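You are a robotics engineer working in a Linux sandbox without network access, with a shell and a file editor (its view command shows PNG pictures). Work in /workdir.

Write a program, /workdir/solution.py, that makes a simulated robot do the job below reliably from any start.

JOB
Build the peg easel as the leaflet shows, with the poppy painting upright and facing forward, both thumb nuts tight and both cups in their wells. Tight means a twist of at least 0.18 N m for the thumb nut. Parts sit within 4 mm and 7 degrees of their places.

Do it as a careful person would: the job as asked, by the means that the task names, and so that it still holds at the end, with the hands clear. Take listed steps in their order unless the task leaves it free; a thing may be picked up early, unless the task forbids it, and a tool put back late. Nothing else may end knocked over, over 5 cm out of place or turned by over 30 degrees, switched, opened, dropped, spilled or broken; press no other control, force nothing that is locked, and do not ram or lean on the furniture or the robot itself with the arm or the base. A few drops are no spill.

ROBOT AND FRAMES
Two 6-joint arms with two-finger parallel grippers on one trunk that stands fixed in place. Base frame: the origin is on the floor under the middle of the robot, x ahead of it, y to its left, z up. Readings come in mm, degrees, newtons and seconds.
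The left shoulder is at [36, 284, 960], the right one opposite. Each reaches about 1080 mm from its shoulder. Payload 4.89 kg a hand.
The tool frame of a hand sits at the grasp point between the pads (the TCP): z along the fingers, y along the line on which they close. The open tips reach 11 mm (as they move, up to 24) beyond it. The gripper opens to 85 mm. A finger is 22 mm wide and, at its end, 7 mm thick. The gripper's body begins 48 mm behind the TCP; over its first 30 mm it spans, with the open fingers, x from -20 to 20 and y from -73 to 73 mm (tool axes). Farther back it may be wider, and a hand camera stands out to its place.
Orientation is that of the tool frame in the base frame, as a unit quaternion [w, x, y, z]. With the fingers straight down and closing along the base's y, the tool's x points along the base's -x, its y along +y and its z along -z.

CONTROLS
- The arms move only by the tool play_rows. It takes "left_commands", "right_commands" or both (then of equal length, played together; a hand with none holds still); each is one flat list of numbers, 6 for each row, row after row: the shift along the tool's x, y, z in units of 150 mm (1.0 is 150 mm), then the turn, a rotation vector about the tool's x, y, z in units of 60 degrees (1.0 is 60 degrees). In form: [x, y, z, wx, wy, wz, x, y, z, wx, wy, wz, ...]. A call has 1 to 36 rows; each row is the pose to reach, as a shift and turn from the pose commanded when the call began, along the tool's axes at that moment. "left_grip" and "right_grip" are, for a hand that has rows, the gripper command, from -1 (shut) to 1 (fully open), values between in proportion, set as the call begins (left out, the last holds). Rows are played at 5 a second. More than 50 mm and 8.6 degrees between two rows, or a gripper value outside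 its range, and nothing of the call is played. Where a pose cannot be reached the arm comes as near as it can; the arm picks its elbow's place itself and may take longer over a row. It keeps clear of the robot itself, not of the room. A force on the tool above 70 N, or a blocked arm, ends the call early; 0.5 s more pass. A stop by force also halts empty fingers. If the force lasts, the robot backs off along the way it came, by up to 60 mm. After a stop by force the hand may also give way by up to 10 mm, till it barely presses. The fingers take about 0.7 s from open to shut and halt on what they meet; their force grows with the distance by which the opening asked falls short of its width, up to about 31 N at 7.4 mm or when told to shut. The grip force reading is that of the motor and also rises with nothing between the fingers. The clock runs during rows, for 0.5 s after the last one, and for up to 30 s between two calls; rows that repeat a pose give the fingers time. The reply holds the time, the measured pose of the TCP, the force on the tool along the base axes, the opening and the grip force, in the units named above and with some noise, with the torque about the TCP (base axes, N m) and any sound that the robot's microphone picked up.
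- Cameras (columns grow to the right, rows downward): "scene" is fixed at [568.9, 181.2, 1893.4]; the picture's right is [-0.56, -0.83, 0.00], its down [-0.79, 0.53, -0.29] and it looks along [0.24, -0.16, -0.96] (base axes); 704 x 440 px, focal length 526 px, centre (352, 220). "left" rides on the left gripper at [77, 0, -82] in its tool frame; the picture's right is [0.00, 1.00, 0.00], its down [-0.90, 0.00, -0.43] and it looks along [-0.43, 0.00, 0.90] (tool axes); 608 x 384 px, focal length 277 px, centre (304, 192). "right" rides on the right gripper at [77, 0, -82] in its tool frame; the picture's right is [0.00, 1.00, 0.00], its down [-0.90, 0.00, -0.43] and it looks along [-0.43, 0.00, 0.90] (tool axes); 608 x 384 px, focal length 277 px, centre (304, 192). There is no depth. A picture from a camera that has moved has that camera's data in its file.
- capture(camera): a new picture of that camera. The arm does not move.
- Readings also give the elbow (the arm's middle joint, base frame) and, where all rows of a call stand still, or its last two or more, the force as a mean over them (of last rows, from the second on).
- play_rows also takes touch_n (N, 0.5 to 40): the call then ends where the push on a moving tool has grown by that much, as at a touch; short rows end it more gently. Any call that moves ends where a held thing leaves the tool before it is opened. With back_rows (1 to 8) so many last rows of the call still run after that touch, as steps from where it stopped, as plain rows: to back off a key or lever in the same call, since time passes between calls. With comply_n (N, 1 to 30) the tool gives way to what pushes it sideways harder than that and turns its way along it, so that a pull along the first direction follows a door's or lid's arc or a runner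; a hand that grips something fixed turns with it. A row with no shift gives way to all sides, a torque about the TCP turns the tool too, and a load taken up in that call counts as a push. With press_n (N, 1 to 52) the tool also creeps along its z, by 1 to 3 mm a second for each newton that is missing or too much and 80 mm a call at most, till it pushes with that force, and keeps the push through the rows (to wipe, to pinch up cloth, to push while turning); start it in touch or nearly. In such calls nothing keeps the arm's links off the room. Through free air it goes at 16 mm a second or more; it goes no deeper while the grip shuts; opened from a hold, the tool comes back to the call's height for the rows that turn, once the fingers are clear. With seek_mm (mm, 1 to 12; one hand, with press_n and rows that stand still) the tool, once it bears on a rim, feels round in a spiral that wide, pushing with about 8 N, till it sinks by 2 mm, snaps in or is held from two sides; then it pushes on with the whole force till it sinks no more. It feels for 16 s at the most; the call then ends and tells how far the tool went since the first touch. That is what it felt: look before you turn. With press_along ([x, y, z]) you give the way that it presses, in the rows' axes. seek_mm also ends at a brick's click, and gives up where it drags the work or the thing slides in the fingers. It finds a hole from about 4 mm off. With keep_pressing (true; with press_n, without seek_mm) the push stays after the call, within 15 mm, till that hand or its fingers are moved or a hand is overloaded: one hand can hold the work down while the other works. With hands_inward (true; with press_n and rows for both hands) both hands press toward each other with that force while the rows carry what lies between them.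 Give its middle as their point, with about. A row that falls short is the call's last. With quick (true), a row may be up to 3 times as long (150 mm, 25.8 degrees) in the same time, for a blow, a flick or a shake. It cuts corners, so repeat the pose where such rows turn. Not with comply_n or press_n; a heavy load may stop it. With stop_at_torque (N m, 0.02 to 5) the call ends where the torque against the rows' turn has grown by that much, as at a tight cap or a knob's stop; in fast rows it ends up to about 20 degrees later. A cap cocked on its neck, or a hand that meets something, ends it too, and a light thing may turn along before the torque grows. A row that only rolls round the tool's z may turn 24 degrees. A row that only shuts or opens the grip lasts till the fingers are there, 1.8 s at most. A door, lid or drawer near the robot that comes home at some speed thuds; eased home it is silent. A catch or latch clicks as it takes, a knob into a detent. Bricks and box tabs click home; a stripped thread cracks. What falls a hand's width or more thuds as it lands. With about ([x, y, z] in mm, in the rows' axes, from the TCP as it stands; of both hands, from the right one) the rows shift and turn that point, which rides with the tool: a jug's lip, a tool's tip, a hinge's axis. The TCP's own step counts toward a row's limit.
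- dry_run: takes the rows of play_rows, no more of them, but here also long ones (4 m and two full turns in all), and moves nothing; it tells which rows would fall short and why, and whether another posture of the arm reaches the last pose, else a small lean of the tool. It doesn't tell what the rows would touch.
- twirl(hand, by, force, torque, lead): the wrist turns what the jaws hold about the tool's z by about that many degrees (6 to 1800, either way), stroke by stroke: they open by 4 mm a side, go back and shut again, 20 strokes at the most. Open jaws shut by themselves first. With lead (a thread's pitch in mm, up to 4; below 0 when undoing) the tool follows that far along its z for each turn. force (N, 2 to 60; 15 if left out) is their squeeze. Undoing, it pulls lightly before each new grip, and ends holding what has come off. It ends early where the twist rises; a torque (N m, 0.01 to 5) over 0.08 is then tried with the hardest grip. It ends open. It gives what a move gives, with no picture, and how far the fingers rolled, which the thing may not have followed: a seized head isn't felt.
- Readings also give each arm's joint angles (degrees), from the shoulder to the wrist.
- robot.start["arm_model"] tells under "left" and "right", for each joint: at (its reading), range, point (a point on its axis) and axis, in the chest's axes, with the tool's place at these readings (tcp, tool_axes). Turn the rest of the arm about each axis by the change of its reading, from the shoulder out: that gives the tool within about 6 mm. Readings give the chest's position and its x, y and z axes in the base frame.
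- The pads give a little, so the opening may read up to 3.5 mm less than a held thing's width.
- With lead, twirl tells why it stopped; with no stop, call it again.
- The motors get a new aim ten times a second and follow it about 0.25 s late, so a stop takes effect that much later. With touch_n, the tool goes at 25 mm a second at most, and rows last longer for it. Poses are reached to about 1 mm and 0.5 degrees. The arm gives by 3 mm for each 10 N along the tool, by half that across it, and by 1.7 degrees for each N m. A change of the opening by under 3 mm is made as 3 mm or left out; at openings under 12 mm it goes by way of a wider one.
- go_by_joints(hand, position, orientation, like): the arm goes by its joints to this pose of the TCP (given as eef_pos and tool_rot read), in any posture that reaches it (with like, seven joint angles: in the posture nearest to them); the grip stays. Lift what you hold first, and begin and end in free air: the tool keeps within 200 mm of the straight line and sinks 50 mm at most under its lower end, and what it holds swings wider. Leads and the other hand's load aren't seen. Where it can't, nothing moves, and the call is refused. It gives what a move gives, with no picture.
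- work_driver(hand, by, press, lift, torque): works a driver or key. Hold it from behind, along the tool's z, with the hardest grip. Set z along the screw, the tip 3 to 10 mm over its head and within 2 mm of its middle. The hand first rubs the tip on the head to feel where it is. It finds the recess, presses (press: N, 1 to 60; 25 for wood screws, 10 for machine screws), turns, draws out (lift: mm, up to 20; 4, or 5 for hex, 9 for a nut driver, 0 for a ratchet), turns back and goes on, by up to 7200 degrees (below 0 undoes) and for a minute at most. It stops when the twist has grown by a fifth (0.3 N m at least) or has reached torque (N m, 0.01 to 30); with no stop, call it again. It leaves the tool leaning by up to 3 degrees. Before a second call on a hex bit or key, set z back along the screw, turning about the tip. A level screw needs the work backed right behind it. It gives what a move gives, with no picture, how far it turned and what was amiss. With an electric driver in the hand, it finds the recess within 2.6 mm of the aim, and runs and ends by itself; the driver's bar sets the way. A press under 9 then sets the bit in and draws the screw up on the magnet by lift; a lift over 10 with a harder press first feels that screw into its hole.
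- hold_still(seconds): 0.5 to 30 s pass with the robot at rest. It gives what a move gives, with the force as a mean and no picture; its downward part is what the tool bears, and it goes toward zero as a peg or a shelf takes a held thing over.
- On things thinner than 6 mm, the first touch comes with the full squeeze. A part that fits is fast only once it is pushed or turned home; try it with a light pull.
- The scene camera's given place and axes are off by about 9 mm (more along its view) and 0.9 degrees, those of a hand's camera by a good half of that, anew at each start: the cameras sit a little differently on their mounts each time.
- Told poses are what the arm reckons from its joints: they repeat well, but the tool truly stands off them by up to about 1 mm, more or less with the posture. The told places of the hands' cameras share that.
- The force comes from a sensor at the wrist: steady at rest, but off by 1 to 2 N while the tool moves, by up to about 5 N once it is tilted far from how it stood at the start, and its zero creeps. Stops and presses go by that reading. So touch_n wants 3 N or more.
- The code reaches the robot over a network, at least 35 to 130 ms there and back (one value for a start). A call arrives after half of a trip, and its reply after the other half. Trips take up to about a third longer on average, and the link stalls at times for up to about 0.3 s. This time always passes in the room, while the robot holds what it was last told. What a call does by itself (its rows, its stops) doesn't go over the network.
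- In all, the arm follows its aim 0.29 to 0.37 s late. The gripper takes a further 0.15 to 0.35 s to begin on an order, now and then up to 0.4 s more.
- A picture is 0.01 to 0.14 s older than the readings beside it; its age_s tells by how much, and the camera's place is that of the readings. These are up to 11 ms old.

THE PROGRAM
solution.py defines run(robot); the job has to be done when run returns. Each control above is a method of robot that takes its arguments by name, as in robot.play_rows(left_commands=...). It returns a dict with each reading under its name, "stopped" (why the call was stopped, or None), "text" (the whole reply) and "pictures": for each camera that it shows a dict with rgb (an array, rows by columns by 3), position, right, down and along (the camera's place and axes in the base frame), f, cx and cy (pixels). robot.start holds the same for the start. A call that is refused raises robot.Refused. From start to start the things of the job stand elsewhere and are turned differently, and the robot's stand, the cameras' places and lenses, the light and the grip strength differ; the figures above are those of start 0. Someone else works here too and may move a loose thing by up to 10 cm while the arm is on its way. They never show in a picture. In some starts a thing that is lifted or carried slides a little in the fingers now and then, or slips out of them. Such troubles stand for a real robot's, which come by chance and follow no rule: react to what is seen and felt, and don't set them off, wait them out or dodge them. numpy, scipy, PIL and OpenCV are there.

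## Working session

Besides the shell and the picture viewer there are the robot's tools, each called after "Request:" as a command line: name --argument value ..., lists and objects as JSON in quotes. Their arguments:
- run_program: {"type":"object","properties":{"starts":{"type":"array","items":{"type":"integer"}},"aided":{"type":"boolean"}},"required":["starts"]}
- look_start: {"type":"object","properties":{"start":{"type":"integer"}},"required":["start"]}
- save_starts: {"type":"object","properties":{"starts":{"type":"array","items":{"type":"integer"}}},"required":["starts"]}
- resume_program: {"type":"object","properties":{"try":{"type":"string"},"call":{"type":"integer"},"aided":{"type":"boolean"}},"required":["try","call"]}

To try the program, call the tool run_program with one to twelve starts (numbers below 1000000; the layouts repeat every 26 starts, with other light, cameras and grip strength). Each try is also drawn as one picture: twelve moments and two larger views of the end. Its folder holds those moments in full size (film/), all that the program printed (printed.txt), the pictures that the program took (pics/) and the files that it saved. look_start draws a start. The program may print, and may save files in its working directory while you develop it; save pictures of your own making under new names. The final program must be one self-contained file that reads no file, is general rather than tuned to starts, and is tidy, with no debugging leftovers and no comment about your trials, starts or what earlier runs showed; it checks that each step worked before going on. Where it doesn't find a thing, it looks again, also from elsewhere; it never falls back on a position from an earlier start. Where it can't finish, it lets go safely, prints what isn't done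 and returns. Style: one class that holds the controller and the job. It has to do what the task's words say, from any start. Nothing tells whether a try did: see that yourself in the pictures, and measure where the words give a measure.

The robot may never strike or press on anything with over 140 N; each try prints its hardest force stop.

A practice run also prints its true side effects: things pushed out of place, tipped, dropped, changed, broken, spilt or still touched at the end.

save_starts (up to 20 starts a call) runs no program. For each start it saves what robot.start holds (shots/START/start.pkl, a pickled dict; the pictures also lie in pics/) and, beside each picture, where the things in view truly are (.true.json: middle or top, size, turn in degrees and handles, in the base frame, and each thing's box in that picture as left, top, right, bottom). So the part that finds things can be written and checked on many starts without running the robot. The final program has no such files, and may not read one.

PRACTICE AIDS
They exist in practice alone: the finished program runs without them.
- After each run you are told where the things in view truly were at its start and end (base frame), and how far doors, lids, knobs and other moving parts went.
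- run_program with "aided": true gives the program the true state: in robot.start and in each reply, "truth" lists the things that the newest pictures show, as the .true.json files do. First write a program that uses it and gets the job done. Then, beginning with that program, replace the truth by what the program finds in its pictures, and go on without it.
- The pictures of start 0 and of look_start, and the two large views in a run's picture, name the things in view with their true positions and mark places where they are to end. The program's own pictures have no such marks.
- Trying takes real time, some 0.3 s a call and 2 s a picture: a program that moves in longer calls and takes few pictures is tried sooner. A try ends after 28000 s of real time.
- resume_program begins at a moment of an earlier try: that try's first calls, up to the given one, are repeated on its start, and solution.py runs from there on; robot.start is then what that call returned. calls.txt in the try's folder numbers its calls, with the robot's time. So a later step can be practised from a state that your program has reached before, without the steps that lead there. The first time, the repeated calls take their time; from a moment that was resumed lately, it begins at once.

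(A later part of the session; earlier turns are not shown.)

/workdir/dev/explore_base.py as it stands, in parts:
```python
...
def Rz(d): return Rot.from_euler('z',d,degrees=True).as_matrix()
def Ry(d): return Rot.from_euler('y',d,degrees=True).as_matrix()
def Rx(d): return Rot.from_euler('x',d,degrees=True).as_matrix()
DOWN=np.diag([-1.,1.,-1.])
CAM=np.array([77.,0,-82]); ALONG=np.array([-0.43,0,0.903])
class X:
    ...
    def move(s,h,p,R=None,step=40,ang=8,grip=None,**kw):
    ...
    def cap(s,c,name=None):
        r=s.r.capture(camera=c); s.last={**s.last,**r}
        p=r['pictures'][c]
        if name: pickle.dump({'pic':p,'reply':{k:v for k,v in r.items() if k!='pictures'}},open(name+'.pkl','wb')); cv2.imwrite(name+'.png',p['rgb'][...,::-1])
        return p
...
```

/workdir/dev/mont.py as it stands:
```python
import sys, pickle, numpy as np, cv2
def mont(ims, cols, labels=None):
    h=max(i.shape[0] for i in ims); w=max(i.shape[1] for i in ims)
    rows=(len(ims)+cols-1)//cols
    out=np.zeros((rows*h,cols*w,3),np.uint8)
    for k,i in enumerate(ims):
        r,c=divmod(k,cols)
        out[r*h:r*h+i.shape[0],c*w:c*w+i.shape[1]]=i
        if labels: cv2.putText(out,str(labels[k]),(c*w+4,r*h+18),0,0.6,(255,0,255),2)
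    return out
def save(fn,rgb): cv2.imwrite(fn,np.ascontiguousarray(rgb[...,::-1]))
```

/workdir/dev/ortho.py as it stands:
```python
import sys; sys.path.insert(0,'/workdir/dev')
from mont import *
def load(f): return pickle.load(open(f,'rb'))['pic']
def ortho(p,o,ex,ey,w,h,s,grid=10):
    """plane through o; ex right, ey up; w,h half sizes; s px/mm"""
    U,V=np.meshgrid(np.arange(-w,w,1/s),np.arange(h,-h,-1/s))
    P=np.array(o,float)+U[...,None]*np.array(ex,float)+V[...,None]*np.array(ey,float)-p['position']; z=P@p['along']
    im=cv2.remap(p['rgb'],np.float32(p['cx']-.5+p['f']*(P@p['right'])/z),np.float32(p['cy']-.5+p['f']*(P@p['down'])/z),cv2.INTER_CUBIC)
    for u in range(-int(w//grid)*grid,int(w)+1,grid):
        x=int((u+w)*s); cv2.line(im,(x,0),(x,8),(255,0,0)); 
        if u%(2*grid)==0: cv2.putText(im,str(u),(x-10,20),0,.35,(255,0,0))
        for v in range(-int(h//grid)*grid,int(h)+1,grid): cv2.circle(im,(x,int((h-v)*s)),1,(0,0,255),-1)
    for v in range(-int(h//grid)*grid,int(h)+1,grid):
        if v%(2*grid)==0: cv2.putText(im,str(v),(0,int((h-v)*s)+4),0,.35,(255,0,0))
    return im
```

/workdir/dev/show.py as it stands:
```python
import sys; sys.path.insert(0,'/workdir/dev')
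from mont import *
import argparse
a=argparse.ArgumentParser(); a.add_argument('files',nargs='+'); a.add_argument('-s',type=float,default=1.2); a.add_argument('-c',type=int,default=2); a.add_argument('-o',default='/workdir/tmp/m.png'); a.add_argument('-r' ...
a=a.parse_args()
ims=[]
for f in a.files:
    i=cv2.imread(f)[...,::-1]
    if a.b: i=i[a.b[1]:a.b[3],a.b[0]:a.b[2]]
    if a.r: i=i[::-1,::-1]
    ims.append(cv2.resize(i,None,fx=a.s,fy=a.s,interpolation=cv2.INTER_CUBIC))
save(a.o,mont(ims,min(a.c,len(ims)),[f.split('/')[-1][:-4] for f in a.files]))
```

View /workdir/tmp/a.png

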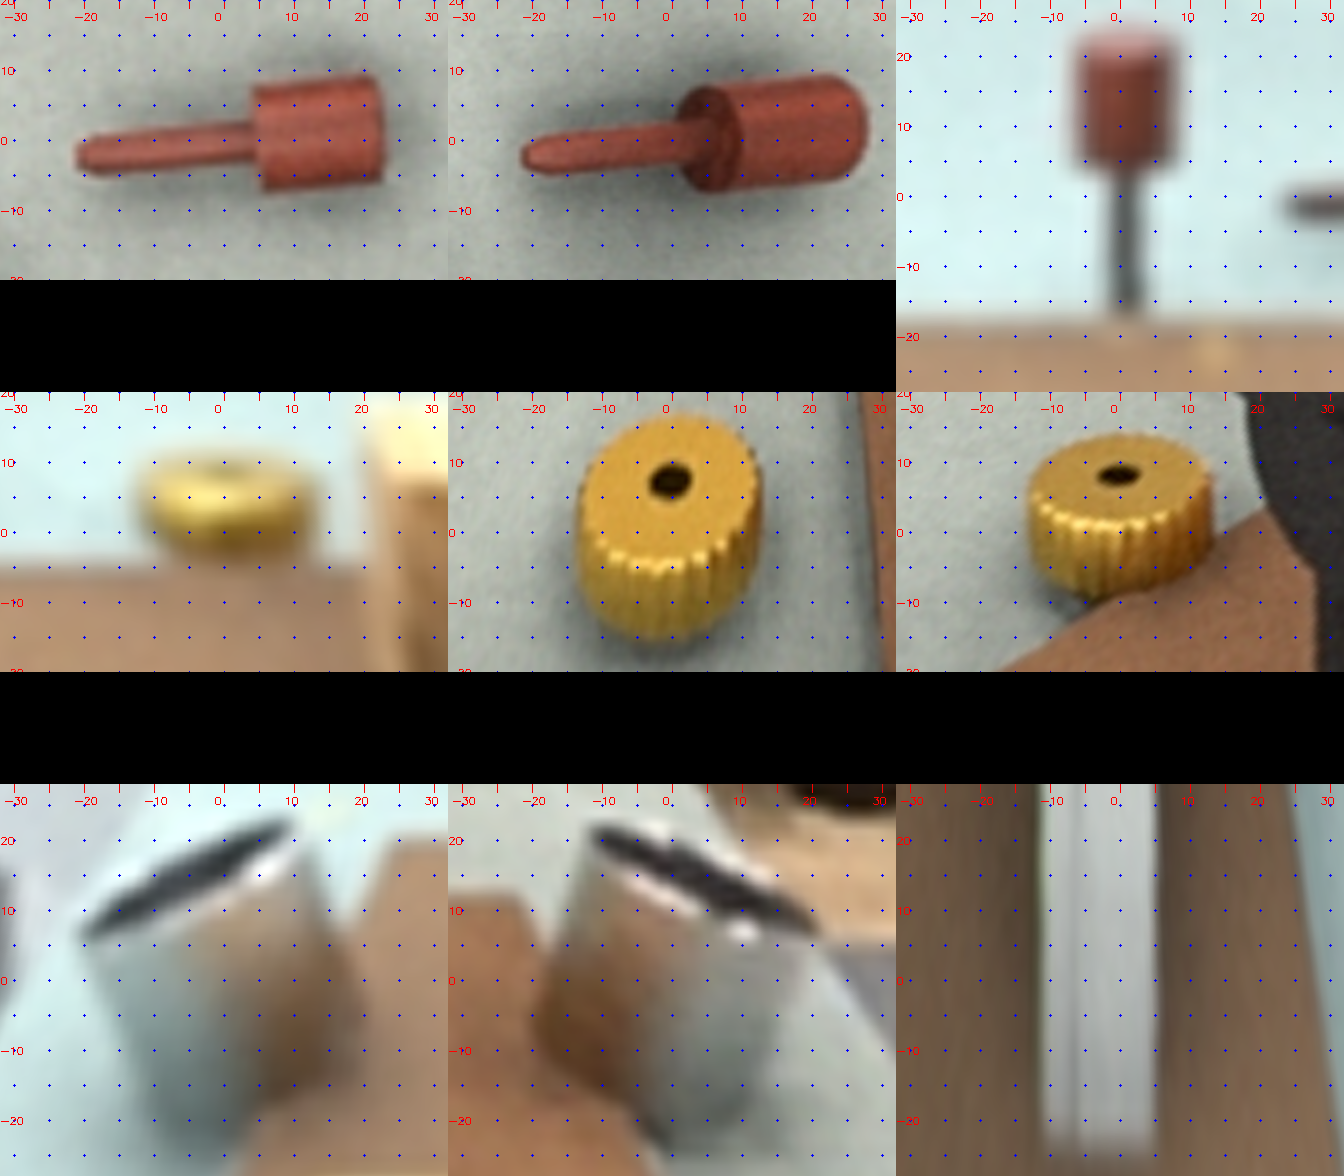

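View /workdir/tmp/b.png

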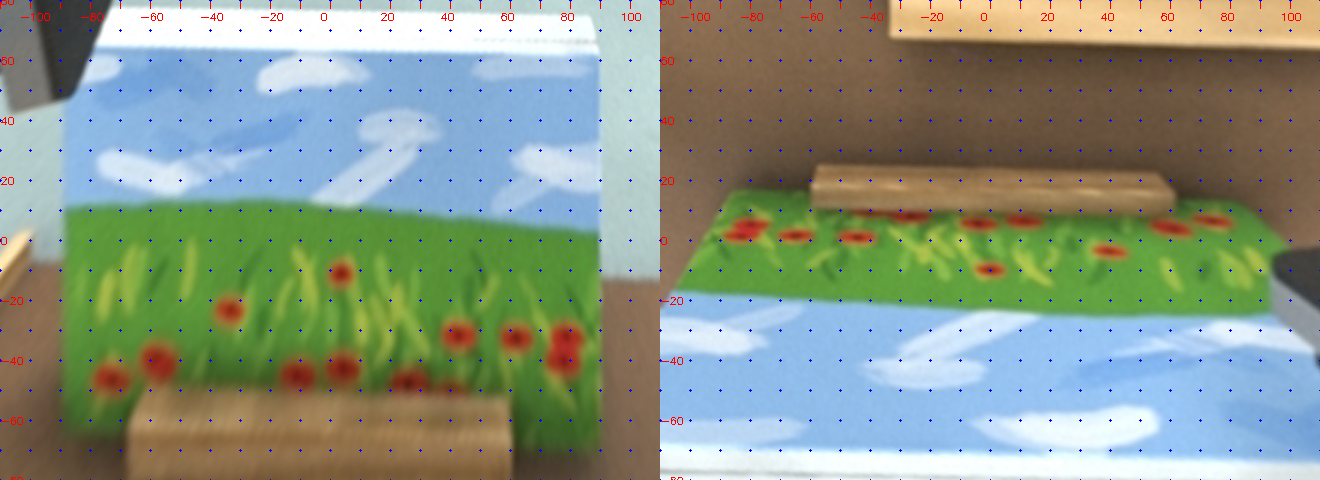

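```bash
cd /workdir; cat > dev/reach.py <<'E'
import numpy as np
from scipy.spatial.transform import Rotation as Rot
def shift(x=0,y=0,z=0): T=np.eye(4); T[:3,3]=x,y,z; return T
def turn(a,d): T=np.eye(4); T[:3,:3]=Rot.from_euler(a,d,degrees=True).as_matrix(); return T
def margin(side,p,z):
    W=p-242*z; d=W-[60,420*side,960]; r=np.hypot(*d[:2]); h=np.arctan2(d[1],d[0])+side*np.arcsin(134/r)
    n=np.array([-np.sin(h),np.cos(h),0]); d5=np.cross(z,n); s=np.linalg.norm(d5); d5/=s
    w=d-100*d5; w-=n*(w@n); return 817-np.linalg.norm(w), np.degrees(np.arcsin(min(s,1)))
def ops(E):
    M=E@shift(0,14.6,55)@turn('x',-12); R=M[:3,:3]; P=lambda *a:(M@[*a,1])[:3]; c=lambda a:np.cos(np.radians(a)); s=lambda a:np.sin(np.radians(a))
    o={}
    o['up0']=[(P(x,-18,z),R@[0,1,0]) for x in(-60,60) for z in(100,150)]
    o['up40']=[(P(x,-18,z),R@[0,c(40),-s(40)]) for x in(-60,60) for z in(110,160)]
    o['upB']=[(P(x,18,z),R@[0,-1,0]) for x in(-60,60) for z in(100,150)]
    o['peg']=[(P(x,-30,36),R@[0,s(40),-c(40)]) for x in(-60,60)]
    o['ledg-']=[(P(-105,-11,z),R@[s(40),0,-c(40)]) for z in(50,260)]
    o['ledg+']=[(P(105,-11,z),R@[-s(40),0,-c(40)]) for z in(50,260)]
    o['paint']=[(P(0,-30,200),R@[0,0,-1])]
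    o['hold']=[(P(0,-11,265),R@[0,0,-1])]
    o['nut']=[(P(x,0,265),R@[0,0,-1]) for x in(-60,60)]
    return o
for xe,yc in [(610,70),(610,-30),(610,-130),(660,70),(660,-30),(710,-130)]:
    print('edge',xe,'yc',yc)
    for yaw in (0,20,90,160,180,-160,-90):
        xc=xe+8+101*(abs(np.cos(np.radians(yaw)))+abs(np.sin(np.radians(yaw))))
        o=ops(shift(xc,yc,740)@turn('z',yaw)); t=''
        for k,l in o.items():
            m=[[margin(sd,p,z) for p,z in l] for sd in(1,-1)]
            t+=' %s %4d%s%4d%s|'%(k,min(a for a,b in m[0]),'*' if min(b for a,b in m[0])<18 else ' ',min(a for a,b in m[1]),'*' if min(b for a,b in m[1])<18 else ' ')
        print('%4d'%yaw,t)
E
python3 dev/reach.py
```

```text
edge 610 yc 70
   0  up0  -54  129*| up40   34   97 | upB   14*-274 | peg   57  114 | ledg-  386  169 | ledg+ -113 -245 | paint  158    5 | hold  142  -37 | nut   95  -84 |
  20  up0 -126   33*| up40  -16   24 | upB   89*-240 | peg   10   41 | ledg-  327  231 | ledg+  -70 -275 | paint  157    9 | hold  150  -23 | nut  115  -78 |
  90  up0 -124 -191 | up40   -8  -77 | upB  215  105 | peg   23  -47 | ledg-   29  264 | ledg+  293  -77 | paint  195  118 | hold  192  116 | nut  170   86 |
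 160  up0   43 -213 | up40   73  -94 | upB -146   81 | peg   94  -68 | ledg- -200 -100 | ledg+  324  235 | paint   90   97 | hold   58   96 | nut    3   68 |
 180  up0  195*-153 | up40  149  -52 | upB -178  -24*| peg  168  -28 | ledg- -180 -154 | ledg+  272  305 | paint   86   99 | hold   44   90 | nut   -5   47 |
-160  up0  195 -102 | up40  169  -38 | upB -246 -118*| peg  188  -20 | ledg- -183 -236 | ledg+  165  297 | paint   42   50 | hold   -5   31 | nut  -46  -21 |
 -90  up0  243  142 | up40  219  129 | upB -239 -303 | peg  242  149 | ledg-   99 -211 | ledg+ -118   81 | paint   52  -12 | hold    1  -59 | nut  -30  -98 |
edge 610 yc -30
   0  up0 -124  183*| up40  -26  137 | upB  -17*-204 | peg   -2  155 | ledg-  330  244 | ledg+ -140 -197 | paint  118   64 | hold  107   22 | nut   63  -26 |
  20  up0 -187   41 | up40  -71   61 | upB   87 -171 | peg  -44   81 | ledg-  263  299 | ledg+  -89 -220 | paint  116   68 | hold  114   36 | nut   84  -18 |
  90  up0 -170 -142 | up40  -56  -26 | upB  138  185 | peg  -25    5 | ledg-  -46  289 | ledg+  276    0 | paint  141  175 | hold  139  172 | nut  112  148 |
 160  up0   37*-150 | up40   40  -37 | upB -212   90 | peg   59  -10 | ledg- -252  -77 | ledg+  259  302 | paint   34  142 | hold    1  137 | nut  -53  104 |
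 180  up0  152* -82 | up40  114   10 | upB -245    0*| peg  132   34 | ledg- -225 -123 | ledg+  199  365 | paint   30  144 | hold  -12  129 | nut  -60   83 |
-160  up0  156  -19 | up40  132   26 | upB -306  -80 | peg  151   44 | ledg- -218 -197 | ledg+   91  343 | paint  -10   92 | hold  -58   69 | nut  -96   15 |
 -90  up0  172  215 | up40  156  195 | upB -283 -256 | peg  177  217 | ledg-   89 -144 | ledg+ -184   97 | paint    7   35 | hold  -40  -14 | nut  -77  -48 |
edge 610 yc -130
   0  up0 -198  196*| up40  -93  164 | upB  -33*-141 | peg  -69  184 | ledg-  264  312 | ledg+ -176 -157 | paint   68  115 | hold   61   75 | nut   21   24 |
  20  up0 -253   45 | up40 -132   87 | upB   66 -111*| peg -105  109 | ledg-  189  358 | ledg+ -117 -172 | paint   65  119 | hold   67   88 | nut   42   33 |
  90  up0 -223 -101 | up40 -111   15 | upB   54  258 | peg  -82   49 | ledg- -125  295 | ledg+  241   72 | paint   80  222 | hold   78  219 | nut   45  201 |
 160  up0   22* -93 | up40   -2   12 | upB -285   80*| peg   13   39 | ledg- -310  -64 | ledg+  186  360 | paint  -28  176 | hold  -62  166 | nut -117  128 |
 180  up0   92  -14 | up40   68   66 | upB -318   33*| peg   85   89 | ledg- -276 -100 | ledg+  121  412 | paint  -32  177 | hold  -75  157 | nut -122  108 |
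-160  up0  109   63*| up40   85   83 | upB -372  -61 | peg  103  101 | ledg- -260 -166 | ledg+   12  373 | paint  -70  124 | hold -118   95 | nut -153   41 |
 -90  up0   96  281 | up40   86  253 | upB -334 -216 | peg  105  276 | ledg-   66  -82 | ledg+ -253  100 | paint  -44   74 | hold  -90   21 | nut -131   -6 |
edge 660 yc 70
   0  up0  -92   83*| up40   -6   53 | upB  -37*-309 | peg   15   69 | ledg-  346  140 | ledg+ -158 -285 | paint  115  -30 | hold   99  -71 | nut   51 -120 |
  20  up0 -168  -16*| up40  -58  -20 | upB   40*-276 | peg  -33   -3 | ledg-  290  199 | ledg+ -117 -313 | paint  114  -26 | hold  108  -58 | nut   71 -113 |
  90  up0 -170 -234 | up40  -52 -118 | upB  183   78 | peg  -20  -89 | ledg-   -1  220 | ledg+  249 -105 | paint  154   81 | hold  154   81 | nut  134   53 |
 160  up0   -5 -251 | up40   26 -133 | upB -186   33 | peg   46 -108 | ledg- -241 -145 | ledg+  287  202 | paint   50   56 | hold   20   56 | nut  -35   27 |
 180  up0  145*-189 | up40  102  -89 | upB -217  -73*| peg  120  -67 | ledg- -223 -198 | ledg+  240  270 | paint   46   59 | hold    6   50 | nut  -44    6 |
-160  up0  145 -133 | up40  121  -74 | upB -287 -166*| peg  139  -57 | ledg- -228 -279 | ledg+  133  257 | paint    1    9 | hold  -44   -9 | nut  -87  -63 |
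 -90  up0  204  108 | up40  179   93 | upB -285 -347 | peg  200  112 | ledg-   53 -245 | ledg+ -155   36 | paint    9  -52 | hold  -41  -99 | nut  -72 -136 |
edge 660 yc -30
   0  up0 -160  134*| up40  -64   90 | upB  -66*-242 | peg  -42  108 | ledg-  294  213 | ledg+ -185 -240 | paint   77   26 | hold   66  -14 | nut   21  -64 |
  20  up0 -227   -7 | up40 -111   15 | upB   39 -210 | peg  -85   34 | ledg-  229  264 | ledg+ -135 -261 | paint   75   29 | hold   73    0 | nut   41  -56 |
  90  up0 -214 -187 | up40  -97  -69 | upB  109  154 | peg  -68  -38 | ledg-  -74  244 | ledg+  232  -30 | paint  104  135 | hold  104  135 | nut   78  113 |
 160  up0  -12*-191 | up40   -4  -78 | upB -249   42 | peg   12  -53 | ledg- -292 -123 | ledg+  226  267 | paint   -3   99 | hold  -34   95 | nut  -89   61 |
 180  up0  106*-119 | up40   69  -28 | upB -282  -50*| peg   86   -6 | ledg- -266 -168 | ledg+  170  327 | paint   -7  101 | hold  -47   87 | nut  -97   40 |
-160  up0  108  -52*| up40   87  -13 | upB -346 -130 | peg  105    3 | ledg- -262 -242 | ledg+   62  300 | paint  -49   49 | hold  -95   26 | nut -135  -28 |
 -90  up0  137  178 | up40  119  156 | upB -328 -301 | peg  139  177 | ledg-   43 -179 | ledg+ -218   51 | paint  -32   -6 | hold  -81  -56 | nut -116  -89 |
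edge 710 yc -130
   0  up0 -267   97*| up40 -165   68 | upB -130*-224 | peg -144   86 | ledg-  196  241 | ledg+ -263 -245 | paint  -11   32 | hold  -16   -4 | nut  -60  -57 |
  20  up0 -329  -53 | up40 -208   -8 | upB  -26 -198*| peg -184   12 | ledg-  123  279 | ledg+ -207 -257 | paint  -13   35 | hold  -10    9 | nut  -39  -46 |
  90  up0 -308 -195 | up40 -190  -73 | upB    1  185 | peg -163  -42 | ledg- -179  206 | ledg+  155    6 | paint    8  137 | hold   10  139 | nut  -18  125 |
 160  up0  -74*-180 | up40  -89  -74 | upB -353  -15*| peg  -74  -50 | ledg- -386 -157 | ledg+  124  281 | paint -100   86 | hold -130   79 | nut -186   39 |
 180  up0    5* -94 | up40  -17  -18 | upB -387  -72*| peg   -2    2 | ledg- -356 -193 | ledg+   65  328 | paint -104   87 | hold -144   70 | nut -192   19 |
-160  up0   19   -8*| up40   -1   -1 | upB -448 -163 | peg   15   14 | ledg- -345 -258 | ledg+  -42  282 | paint -144   33 | hold -190    7 | nut -228  -48 |
 -90  up0   30  197 | up40   16  167 | upB -420 -311 | peg   34  189 | ledg-  -23 -158 | ledg+ -320    8 | paint -123  -13 | hold -168  -64 | nut -207  -92 |
```

```bash
cd /workdir; cat dev/explore_base.py > solution.py; cat >> solution.py <<'E'
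def run(robot):
    x=X(robot)
    def st(h,tag=''):
        r=x.last; print(tag,r['t'],r['stopped'],r[h+'_eef_pos'],r[h+'_tool_rot'],'F',r[h+'_force'],r[h+'_torque'],'gap',r[h+'_finger_gap'],r[h+'_gripper_force'])
    def hold(h,t=.5): x.last=robot.hold_still(seconds=t); st(h,'hold')
    def grip(h,g,n=5): x.last=robot.play_rows(**{h+'_commands':[0.]*6*n,h+'_grip':g}); st(h,'grip%s'%g)
    x.move('right',[620,-120,1000],DOWN); st('right'); hold('right'); hold('right')
    # pictures of the right hand by the left camera
    x.move('left',[620,200,1100],DOWN)
    R=Rz(-90)@Ry(-55)@DOWN
    p=np.array([600,-120,1060])-R@ALONG*280-R@CAM; x.move('left',p,R); hold('left'); x.cap('left','hand_side'); print(x.last['right_eef_pos'],x.last['right_tool_rot'])
    x.move('right',[620,-120,1000],Rz(90)@DOWN); hold('right')
    for g in (1,0.27,-0.4,-1):
        grip('right',g); x.cap('left','hand_%d'%(g*100)); x.cap('right','own_%d'%(g*100))
    x.move('left',[620,300,1100],DOWN)
    x.move('right',[760,-520,950],DOWN)
    for g in (-1,-0.5,0.27,1):
        grip('right',g); x.move('right',[760,-520,775],DOWN); x.move('right',[760,-520,745],DOWN,step=2,touch_n=5); st('right','touch'); print(x.last['text'][:300].split('left_eef')[0]); hold('right'); x.move('right',[760,-520,790],DOWN)
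    x.move('right',[760,-520,960],DOWN)
    R=Rx(-12)@DOWN
    x.move('right',[813,-14+13+15,880],R,grip=0.5); x.move('right',[813,-1,790],R); hold('right'); grip('right',-1); hold('right')
    x.move('right',[813,-1,850],R); hold('right',1); print(x.last['text'])
    R2=Rz(-90)@R
    x.move('right',[775+13,-25,850],R2); hold('right'); x.cap('right','held')
    x.move('right',[775+13,-25,797],R2); x.move('right',[775+13,-25,780],R2,step=2,touch_n=5); st('right','down'); hold('right'); grip('right',0.5)
    x.move('right',[775+13+15,-25,880],R2); x.move('right',[600,-300,1050],DOWN); x.cap('scene')
E
```

```text
(no output)
```

Request:
run_program --starts '[0]'

```text
start 0: the program ran to its end; ended at 90 s after 61 calls; force stops 0; side effects: none; picture: runs/006_start0/film.png
truly, at the start (base frame, mm): easel base middle [813.0, -14.0, 770.0], turned 0.0 degrees; easel upright middle [863.0, 205.0, 754.0], turned -90.0 degrees; easel peg middle [776.0, 379.0, 762.0], turned 1.0 degrees; dipper cup middle [703.0, 284.0, 759.0], turned 102.0 degrees; easel upright middle [863.0, 149.0, 754.0], turned -90.0 degrees; easel peg middle [819.0, 416.0, 748.0], turned 96.0 degrees; dipper cup middle [699.0, -348.0, 759.0], turned 149.0 degrees; canvas ledge middle [861.0, -203.0, 760.0], turned -1.0 degrees; poppy field painting middle [857.0, -387.0, 811.0], turned 179.0 degrees; top canvas holder middle [904.0, -294.0, 757.0], turned -1.0 degrees; head rail middle [900.0, 265.0, 754.0], turned 0.0 degrees; thumb nut middle [947.0, 404.0, 747.0], turned 102.0 degrees; thumb nut middle [882.0, 384.0, 747.0], turned 45.0 degrees; upright parts board middle [860.0, 245.0, 758.0], turned -90.0 degrees; ledge parts board middle [859.0, -292.0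, 753.0], turned -91.0 degrees
truly, at the end (base frame, mm): easel base middle [774.0, -25.0, 770.0], turned -90.0 degrees; easel upright middle [863.0, 205.0, 754.0], turned -90.0 degrees; easel peg middle [776.0, 379.0, 762.0], turned 1.0 degrees; dipper cup middle [703.0, 284.0, 759.0], turned 102.0 degrees; easel upright middle [863.0, 149.0, 754.0], turned -90.0 degrees; easel peg middle [819.0, 416.0, 748.0], turned 96.0 degrees; dipper cup middle [699.0, -348.0, 759.0], turned 149.0 degrees; canvas ledge middle [861.0, -203.0, 760.0], turned -1.0 degrees; poppy field painting middle [857.0, -387.0, 811.0], turned 179.0 degrees; top canvas holder middle [904.0, -294.0, 757.0], turned -1.0 degrees; head rail middle [900.0, 265.0, 754.0], turned 0.0 degrees; thumb nut middle [947.0, 404.0, 747.0], turned 102.0 degrees; thumb nut middle [882.0, 384.0, 747.0], turned 45.0 degrees; ledge parts board middle [859.0, -292.0, 753.0], turned -91.0 degrees; upright parts board middle [860.0, 245.0, 758.0], turned -90.0 degrees
20.2, 759.9] [-0.002, -0.001, 1.0, 0.001] F [-0.1, -0.8, 0.8] [0.1, -0.04, 0.03] gap 54.1 0.1
grip1 55.0 None [760.0, -520.3, 789.5] [0.001, 0.004, 1.0, 0.0] F [0.4, 0.3, -0.9] [-0.05, 0.03, 0.0] gap 84.8 0.0
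touch 59.8 stopped in row 15 (right hand): the force on the tool changed by as much as was asked; the commanded pose now lies on the row's line, as far along as the tool got [760.5, -520.0, 750.8] [0.001, -0.001, 1.0, 0.001] F [0.4, -0.4, 1.0] [0.05, 0.03, 0.01] gap 85.1 0.1
t: 59.8

hold 60.8 None [760.5, -519.9, 750.8] [0.001, -0.001, 1.0, 0.0] F [0.4, -0.6, 0.7] [0.06, 0.01, 0.0] gap 84.8 0.2
hold 69.1 None [813.1, -0.7, 789.2] [-0.001, 0.0, 0.995, -0.105] F [-0.4, -0.3, -0.4] [0.02, -0.08, -0.01] gap 64.0 0.0
grip-1 71.1 None [813.0, -0.6, 789.2] [-0.001, 0.0, 0.995, -0.104] F [-1.6, -0.7, 0.2] [0.06, -0.23, 0.01] gap 38.0 30.4
hold 72.2 None [813.0, -0.6, 789.2] [-0.001, 0.0, 0.995, -0.103] F [-0.6, -0.5, -0.3] [0.13, -0.17, -0.01] gap 38.0 30.7
hold 74.8 None [813.0, -0.9, 849.5] [0.0, 0.0, 0.994, -0.107] F [-0.9, 0.3, -3.9] [0.07, -0.16, 0.01] gap 38.0 31.1
t: 74.8
left_eef_pos: [620.2, 299.6, 1099.6]
left_tool_rot: [0.001, 0.001, 1.0, 0.002]
left_force: [0.5, -0.2, -0.3]
left_mean force: [0.46, -0.18, -0.13]
left_torque: [0.03, 0.08, 0.0]
left_finger_gap: 85.1
left_gripper_force: 0.1
left_joint angles: [-1.3, 9.0, 0.0, 86.6, 95.7, 90.1, -1.5]
left_elbow: [127.0, 415.0, 1379.9]
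right_eef_pos: [813.0, -0.9, 849.5]
right_tool_rot: [0.0, 0.0, 0.994, -0.107]
right_force: [-0.9, 0.3, -3.9]
right_mean force: [-0.79, 0.34, -4.12]
right_torque: [0.07, -0.16, 0.01]
right_finger_gap: 38.0
right_gripper_force: 31.1
right_joint angles: [23.3, 65.9, 0.0, 29.7, 90.7, 101.2, 23.8]
right_elbow: [413.9, -260.0, 1133.1]
chest position: [-0.1, -0.2, 959.9]
chest axes: [[1.0, 0.0, -0.0001], [0.0, 1.0, 0.0], [0.0001, 0.0, 1.0]]
hold 78.9 None [788.7, -24.9, 849.7] [-0.076, 0.703, 0.703, -0.072] F [0.0, 0.2, -4.7] [-0.05, -0.14, 0.03] gap 38.0 30.8
down 82.1 stopped in row 7 (right hand): the force on the tool changed by as much as was asked; the commanded pose now lies on the row's line, as far along as the tool got [788.1, -24.9, 789.1] [-0.074, 0.703, 0.703, -0.074] F [-0.7, 0.6, -2.4] [-0.04, -0.31, 0.06] gap 38.0 31.0
hold 83.2 None [788.1, -24.8, 789.1] [-0.074, 0.703, 0.703, -0.074] F [-0.4, -0.4, -3.6] [0.18, -0.33, 0.0] gap 38.0 30.9
grip0.5 85.5 None [788.0, -24.8, 789.1] [-0.073, 0.703, 0.703, -0.074] F [-0.4, -0.4, -0.6] [0.03, -0.09, 0.02] gap 63.7 0.0
```

```bash
cd /workdir; head -c 3800 runs/006_start0/printed.txt
```

```text
 2.3 None [620.5, -121.2, 1000.6] [0.0, 0.0, 1.0, 0.001] F [-0.3, 0.2, 0.0] [-0.03, -0.07, 0.0] gap 85.1 0.0
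hold 3.4 None [620.5, -121.2, 1000.6] [0.0, 0.0, 1.0, 0.001] F [-0.3, 0.2, -0.2] [-0.02, -0.06, 0.0] gap 85.1 0.0
hold 4.4 None [620.5, -121.2, 1000.6] [0.0, 0.0, 1.0, 0.001] F [-0.1, 0.0, -0.1] [0.0, -0.03, -0.01] gap 85.1 0.1
hold 10.0 None [600.0, 44.9, 1122.4] [0.327, 0.626, 0.628, -0.326] F [0.8, -0.8, -1.5] [-0.05, 0.06, -0.06] gap 85.1 0.1
[620.5, -121.1, 1000.6] [0.0, 0.0, 1.0, 0.001]
hold 15.0 None [619.6, -119.0, 999.0] [0.001, -0.705, 0.709, 0.001] F [-0.5, -0.4, 0.9] [0.06, -0.1, 0.0] gap 85.1 0.1
grip1 16.7 None [619.6, -119.0, 998.9] [0.001, -0.705, 0.709, 0.001] F [-0.5, -0.2, 0.6] [0.01, -0.11, 0.0] gap 85.1 0.0
grip0.27 19.1 None [619.6, -119.0, 998.9] [0.001, -0.705, 0.709, 0.001] F [-0.5, -0.2, 0.7] [0.02, -0.1, 0.0] gap 54.5 0.2
grip-0.4 21.3 None [619.6, -119.0, 998.9] [0.001, -0.705, 0.709, 0.001] F [-0.5, -0.3, 0.9] [0.04, -0.1, 0.0] gap 25.1 0.0
grip-1 23.7 None [619.6, -119.0, 998.9] [0.001, -0.705, 0.709, 0.001] F [-0.4, -0.3, 0.8] [0.03, -0.09, 0.0] gap 0.0 23.5
grip-1 31.8 None [762.1, -519.4, 951.3] [-0.001, -0.004, 1.0, 0.001] F [-0.1, 0.1, 0.1] [-0.02, -0.03, 0.02] gap 0.0 23.0
touch 35.9 stopped in row 9 (right hand): the force on the tool changed by as much as was asked; the commanded pose now lies on the row's line, as far along as the tool got [760.5, -520.6, 763.6] [0.001, -0.001, 1.0, -0.002] F [-0.4, -0.6, 0.5] [0.11, -0.08, -0.01] gap 0.0 23.1
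t: 35.9

hold 36.9 None [760.5, -520.6, 763.6] [0.002, -0.001, 1.0, -0.002] F [-0.6, -0.7, 0.1] [0.11, -0.11, -0.01] gap 0.0 22.8
grip-0.5 40.0 None [759.6, -520.0, 789.8] [-0.002, 0.004, 1.0, 0.001] F [0.7, -0.3, -0.7] [0.05, 0.07, 0.0] gap 20.8 0.1
touch 43.1 stopped in row 8 (right hand): the force on the tool changed by as much as was asked; the commanded pose now lies on the row's line, as far along as the tool got [760.2, -520.3, 763.9] [0.001, -0.001, 1.0, -0.001] F [-0.1, -0.3, 0.7] [0.09, -0.05, -0.01] gap 20.8 0.4
t: 43.1

hold 44.1 None [760.2, -520.3, 763.9] [-0.003, -0.001, 1.0, 0.001] F [-0.2, -0.2, 0.7] [0.06, -0.03, 0.03] gap 20.8 0.1
grip0.27 47.3 None [759.8, -519.0, 789.7] [0.002, -0.001, 1.0, -0.002] F [0.6, 0.1, -0.1] [0.0, 0.07, 0.01] gap 54.1 0.1
touch 50.9 stopped in row 11 (right hand): the force on the tool changed by as much as was asked; the commanded pose now lies on the row's line, as far along as the tool got [759.9, -520.2, 759.9] [-0.002, -0.001, 1.0, 0.001] F [0.2, -0.9, 1.2] [0.12, -0.01, 0.03] gap 54.1 0.0
t: 50.9

hold 51.9 None [759.9, -520.2, 759.9] [-0.002, -0.001, 1.0, 0.001] F [-0.1, -0.8, 0.8] [0.1, -0.04, 0.03] gap 54.1 0.1
grip1 55.0 None [760.0, -520.3, 789.5] [0.001, 0.004, 1.0, 0.0] F [0.4, 0.3, -0.9] [-0.05, 0.03, 0.0] gap 84.8 0.0
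touch 59.8 stopped in row 15 (right hand): the force on the tool changed by as much as was asked; the commanded pose now lies on the row's line, as far along as the tool got [760.5, -520.0, 750.8] [0.001, -0.001, 1.0, 0.001] F [0.4, -0.4, 1.0] [0.05, 0.03, 0.01] gap 85.1 0.1
t: 59.8

hold 60.8 None [760.5, -519.9, 750.8] [0.001, -0.001, 1.0, 0.0] F [0.4, -0.6, 0.7] [0.06, 0.01, 0.0] gap 84.8 0.2
hold 69.1 None [813.1, -0.7, 789.2] [-0.001, 0.0, 0.995, -0.105] F [-0.4, -0.3, -0.4] [0.02, -0.08, -0.01] gap 64.0 0.0
grip-1 71.1 None [813.0, -0.6, 789.2] [-0.001, 0.0, 0.995, -0.104] F [-1.6, -0.7, 0.2] [0.06, -0.23, 0.01] gap 38.0 30.4
hold 72.2 None [813.0, -0.6, 789.2] [-0.001, 0.0, 0.995, -0.103] F [-0.6, -0.5, -0.3] [0.13, -0.17, -0.01] gap 38.0 30.7
hold 74.8 None [813.0, -0.9, 849.5] [0.0, 0.0, 0.994, -0.107] F [-0.9, 0.3, -3.9] [0.07, -0.16, 0.01] gap 38.0 31.1
t: 74.8
left_eef_pos: [620.2, 299.6, 1099.6]
left_tool_rot: [0.001, 0.001, 1.0, 0.002]
left_force: [0.5, -0.
```

```bash
cd /workdir; python3 -c "
import sys; sys.path.insert(0,'dev')
from ortho import *
from measure_cam import *
" 2>/dev/null; python3 -c "
import sys; sys.path.insert(0,'dev')
from ortho import *
from scipy.spatial.transform import Rotation as Rot
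def L(n):
    p=load('runs/006_start0/'+n+'.pkl'); C=np.c_[p['right'],p['down'],p['along']]; pos=p['position']+C@[2.52,1.92,4.31]; C=C@Rot.from_rotvec([.44,-.19,.26],degrees=True).as_matrix()
    return dict(p,position=pos,right=C[:,0],down=C[:,1],along=C[:,2])
a=ortho(L('hand_side'),[620.5,-121.2,1000.6+80],[-1,0,0],[0,0,1],130,120,2.4)
ims=[a]+[ortho(L('hand_%d'%g),[619.6,-119+5,999+80],[-1,0,0],[0,0,1],130,120,2.4) for g in (100,27,-40)]
save('tmp/a.png',mont(ims,2))
"; cd runs/006_start0; python3 ../../dev/show.py own_100.png own_27.png own_-40.png own_-100.png held.png -s 0.8 -c 3 -o /workdir/tmp/b.png
```

```text
(no output)
```

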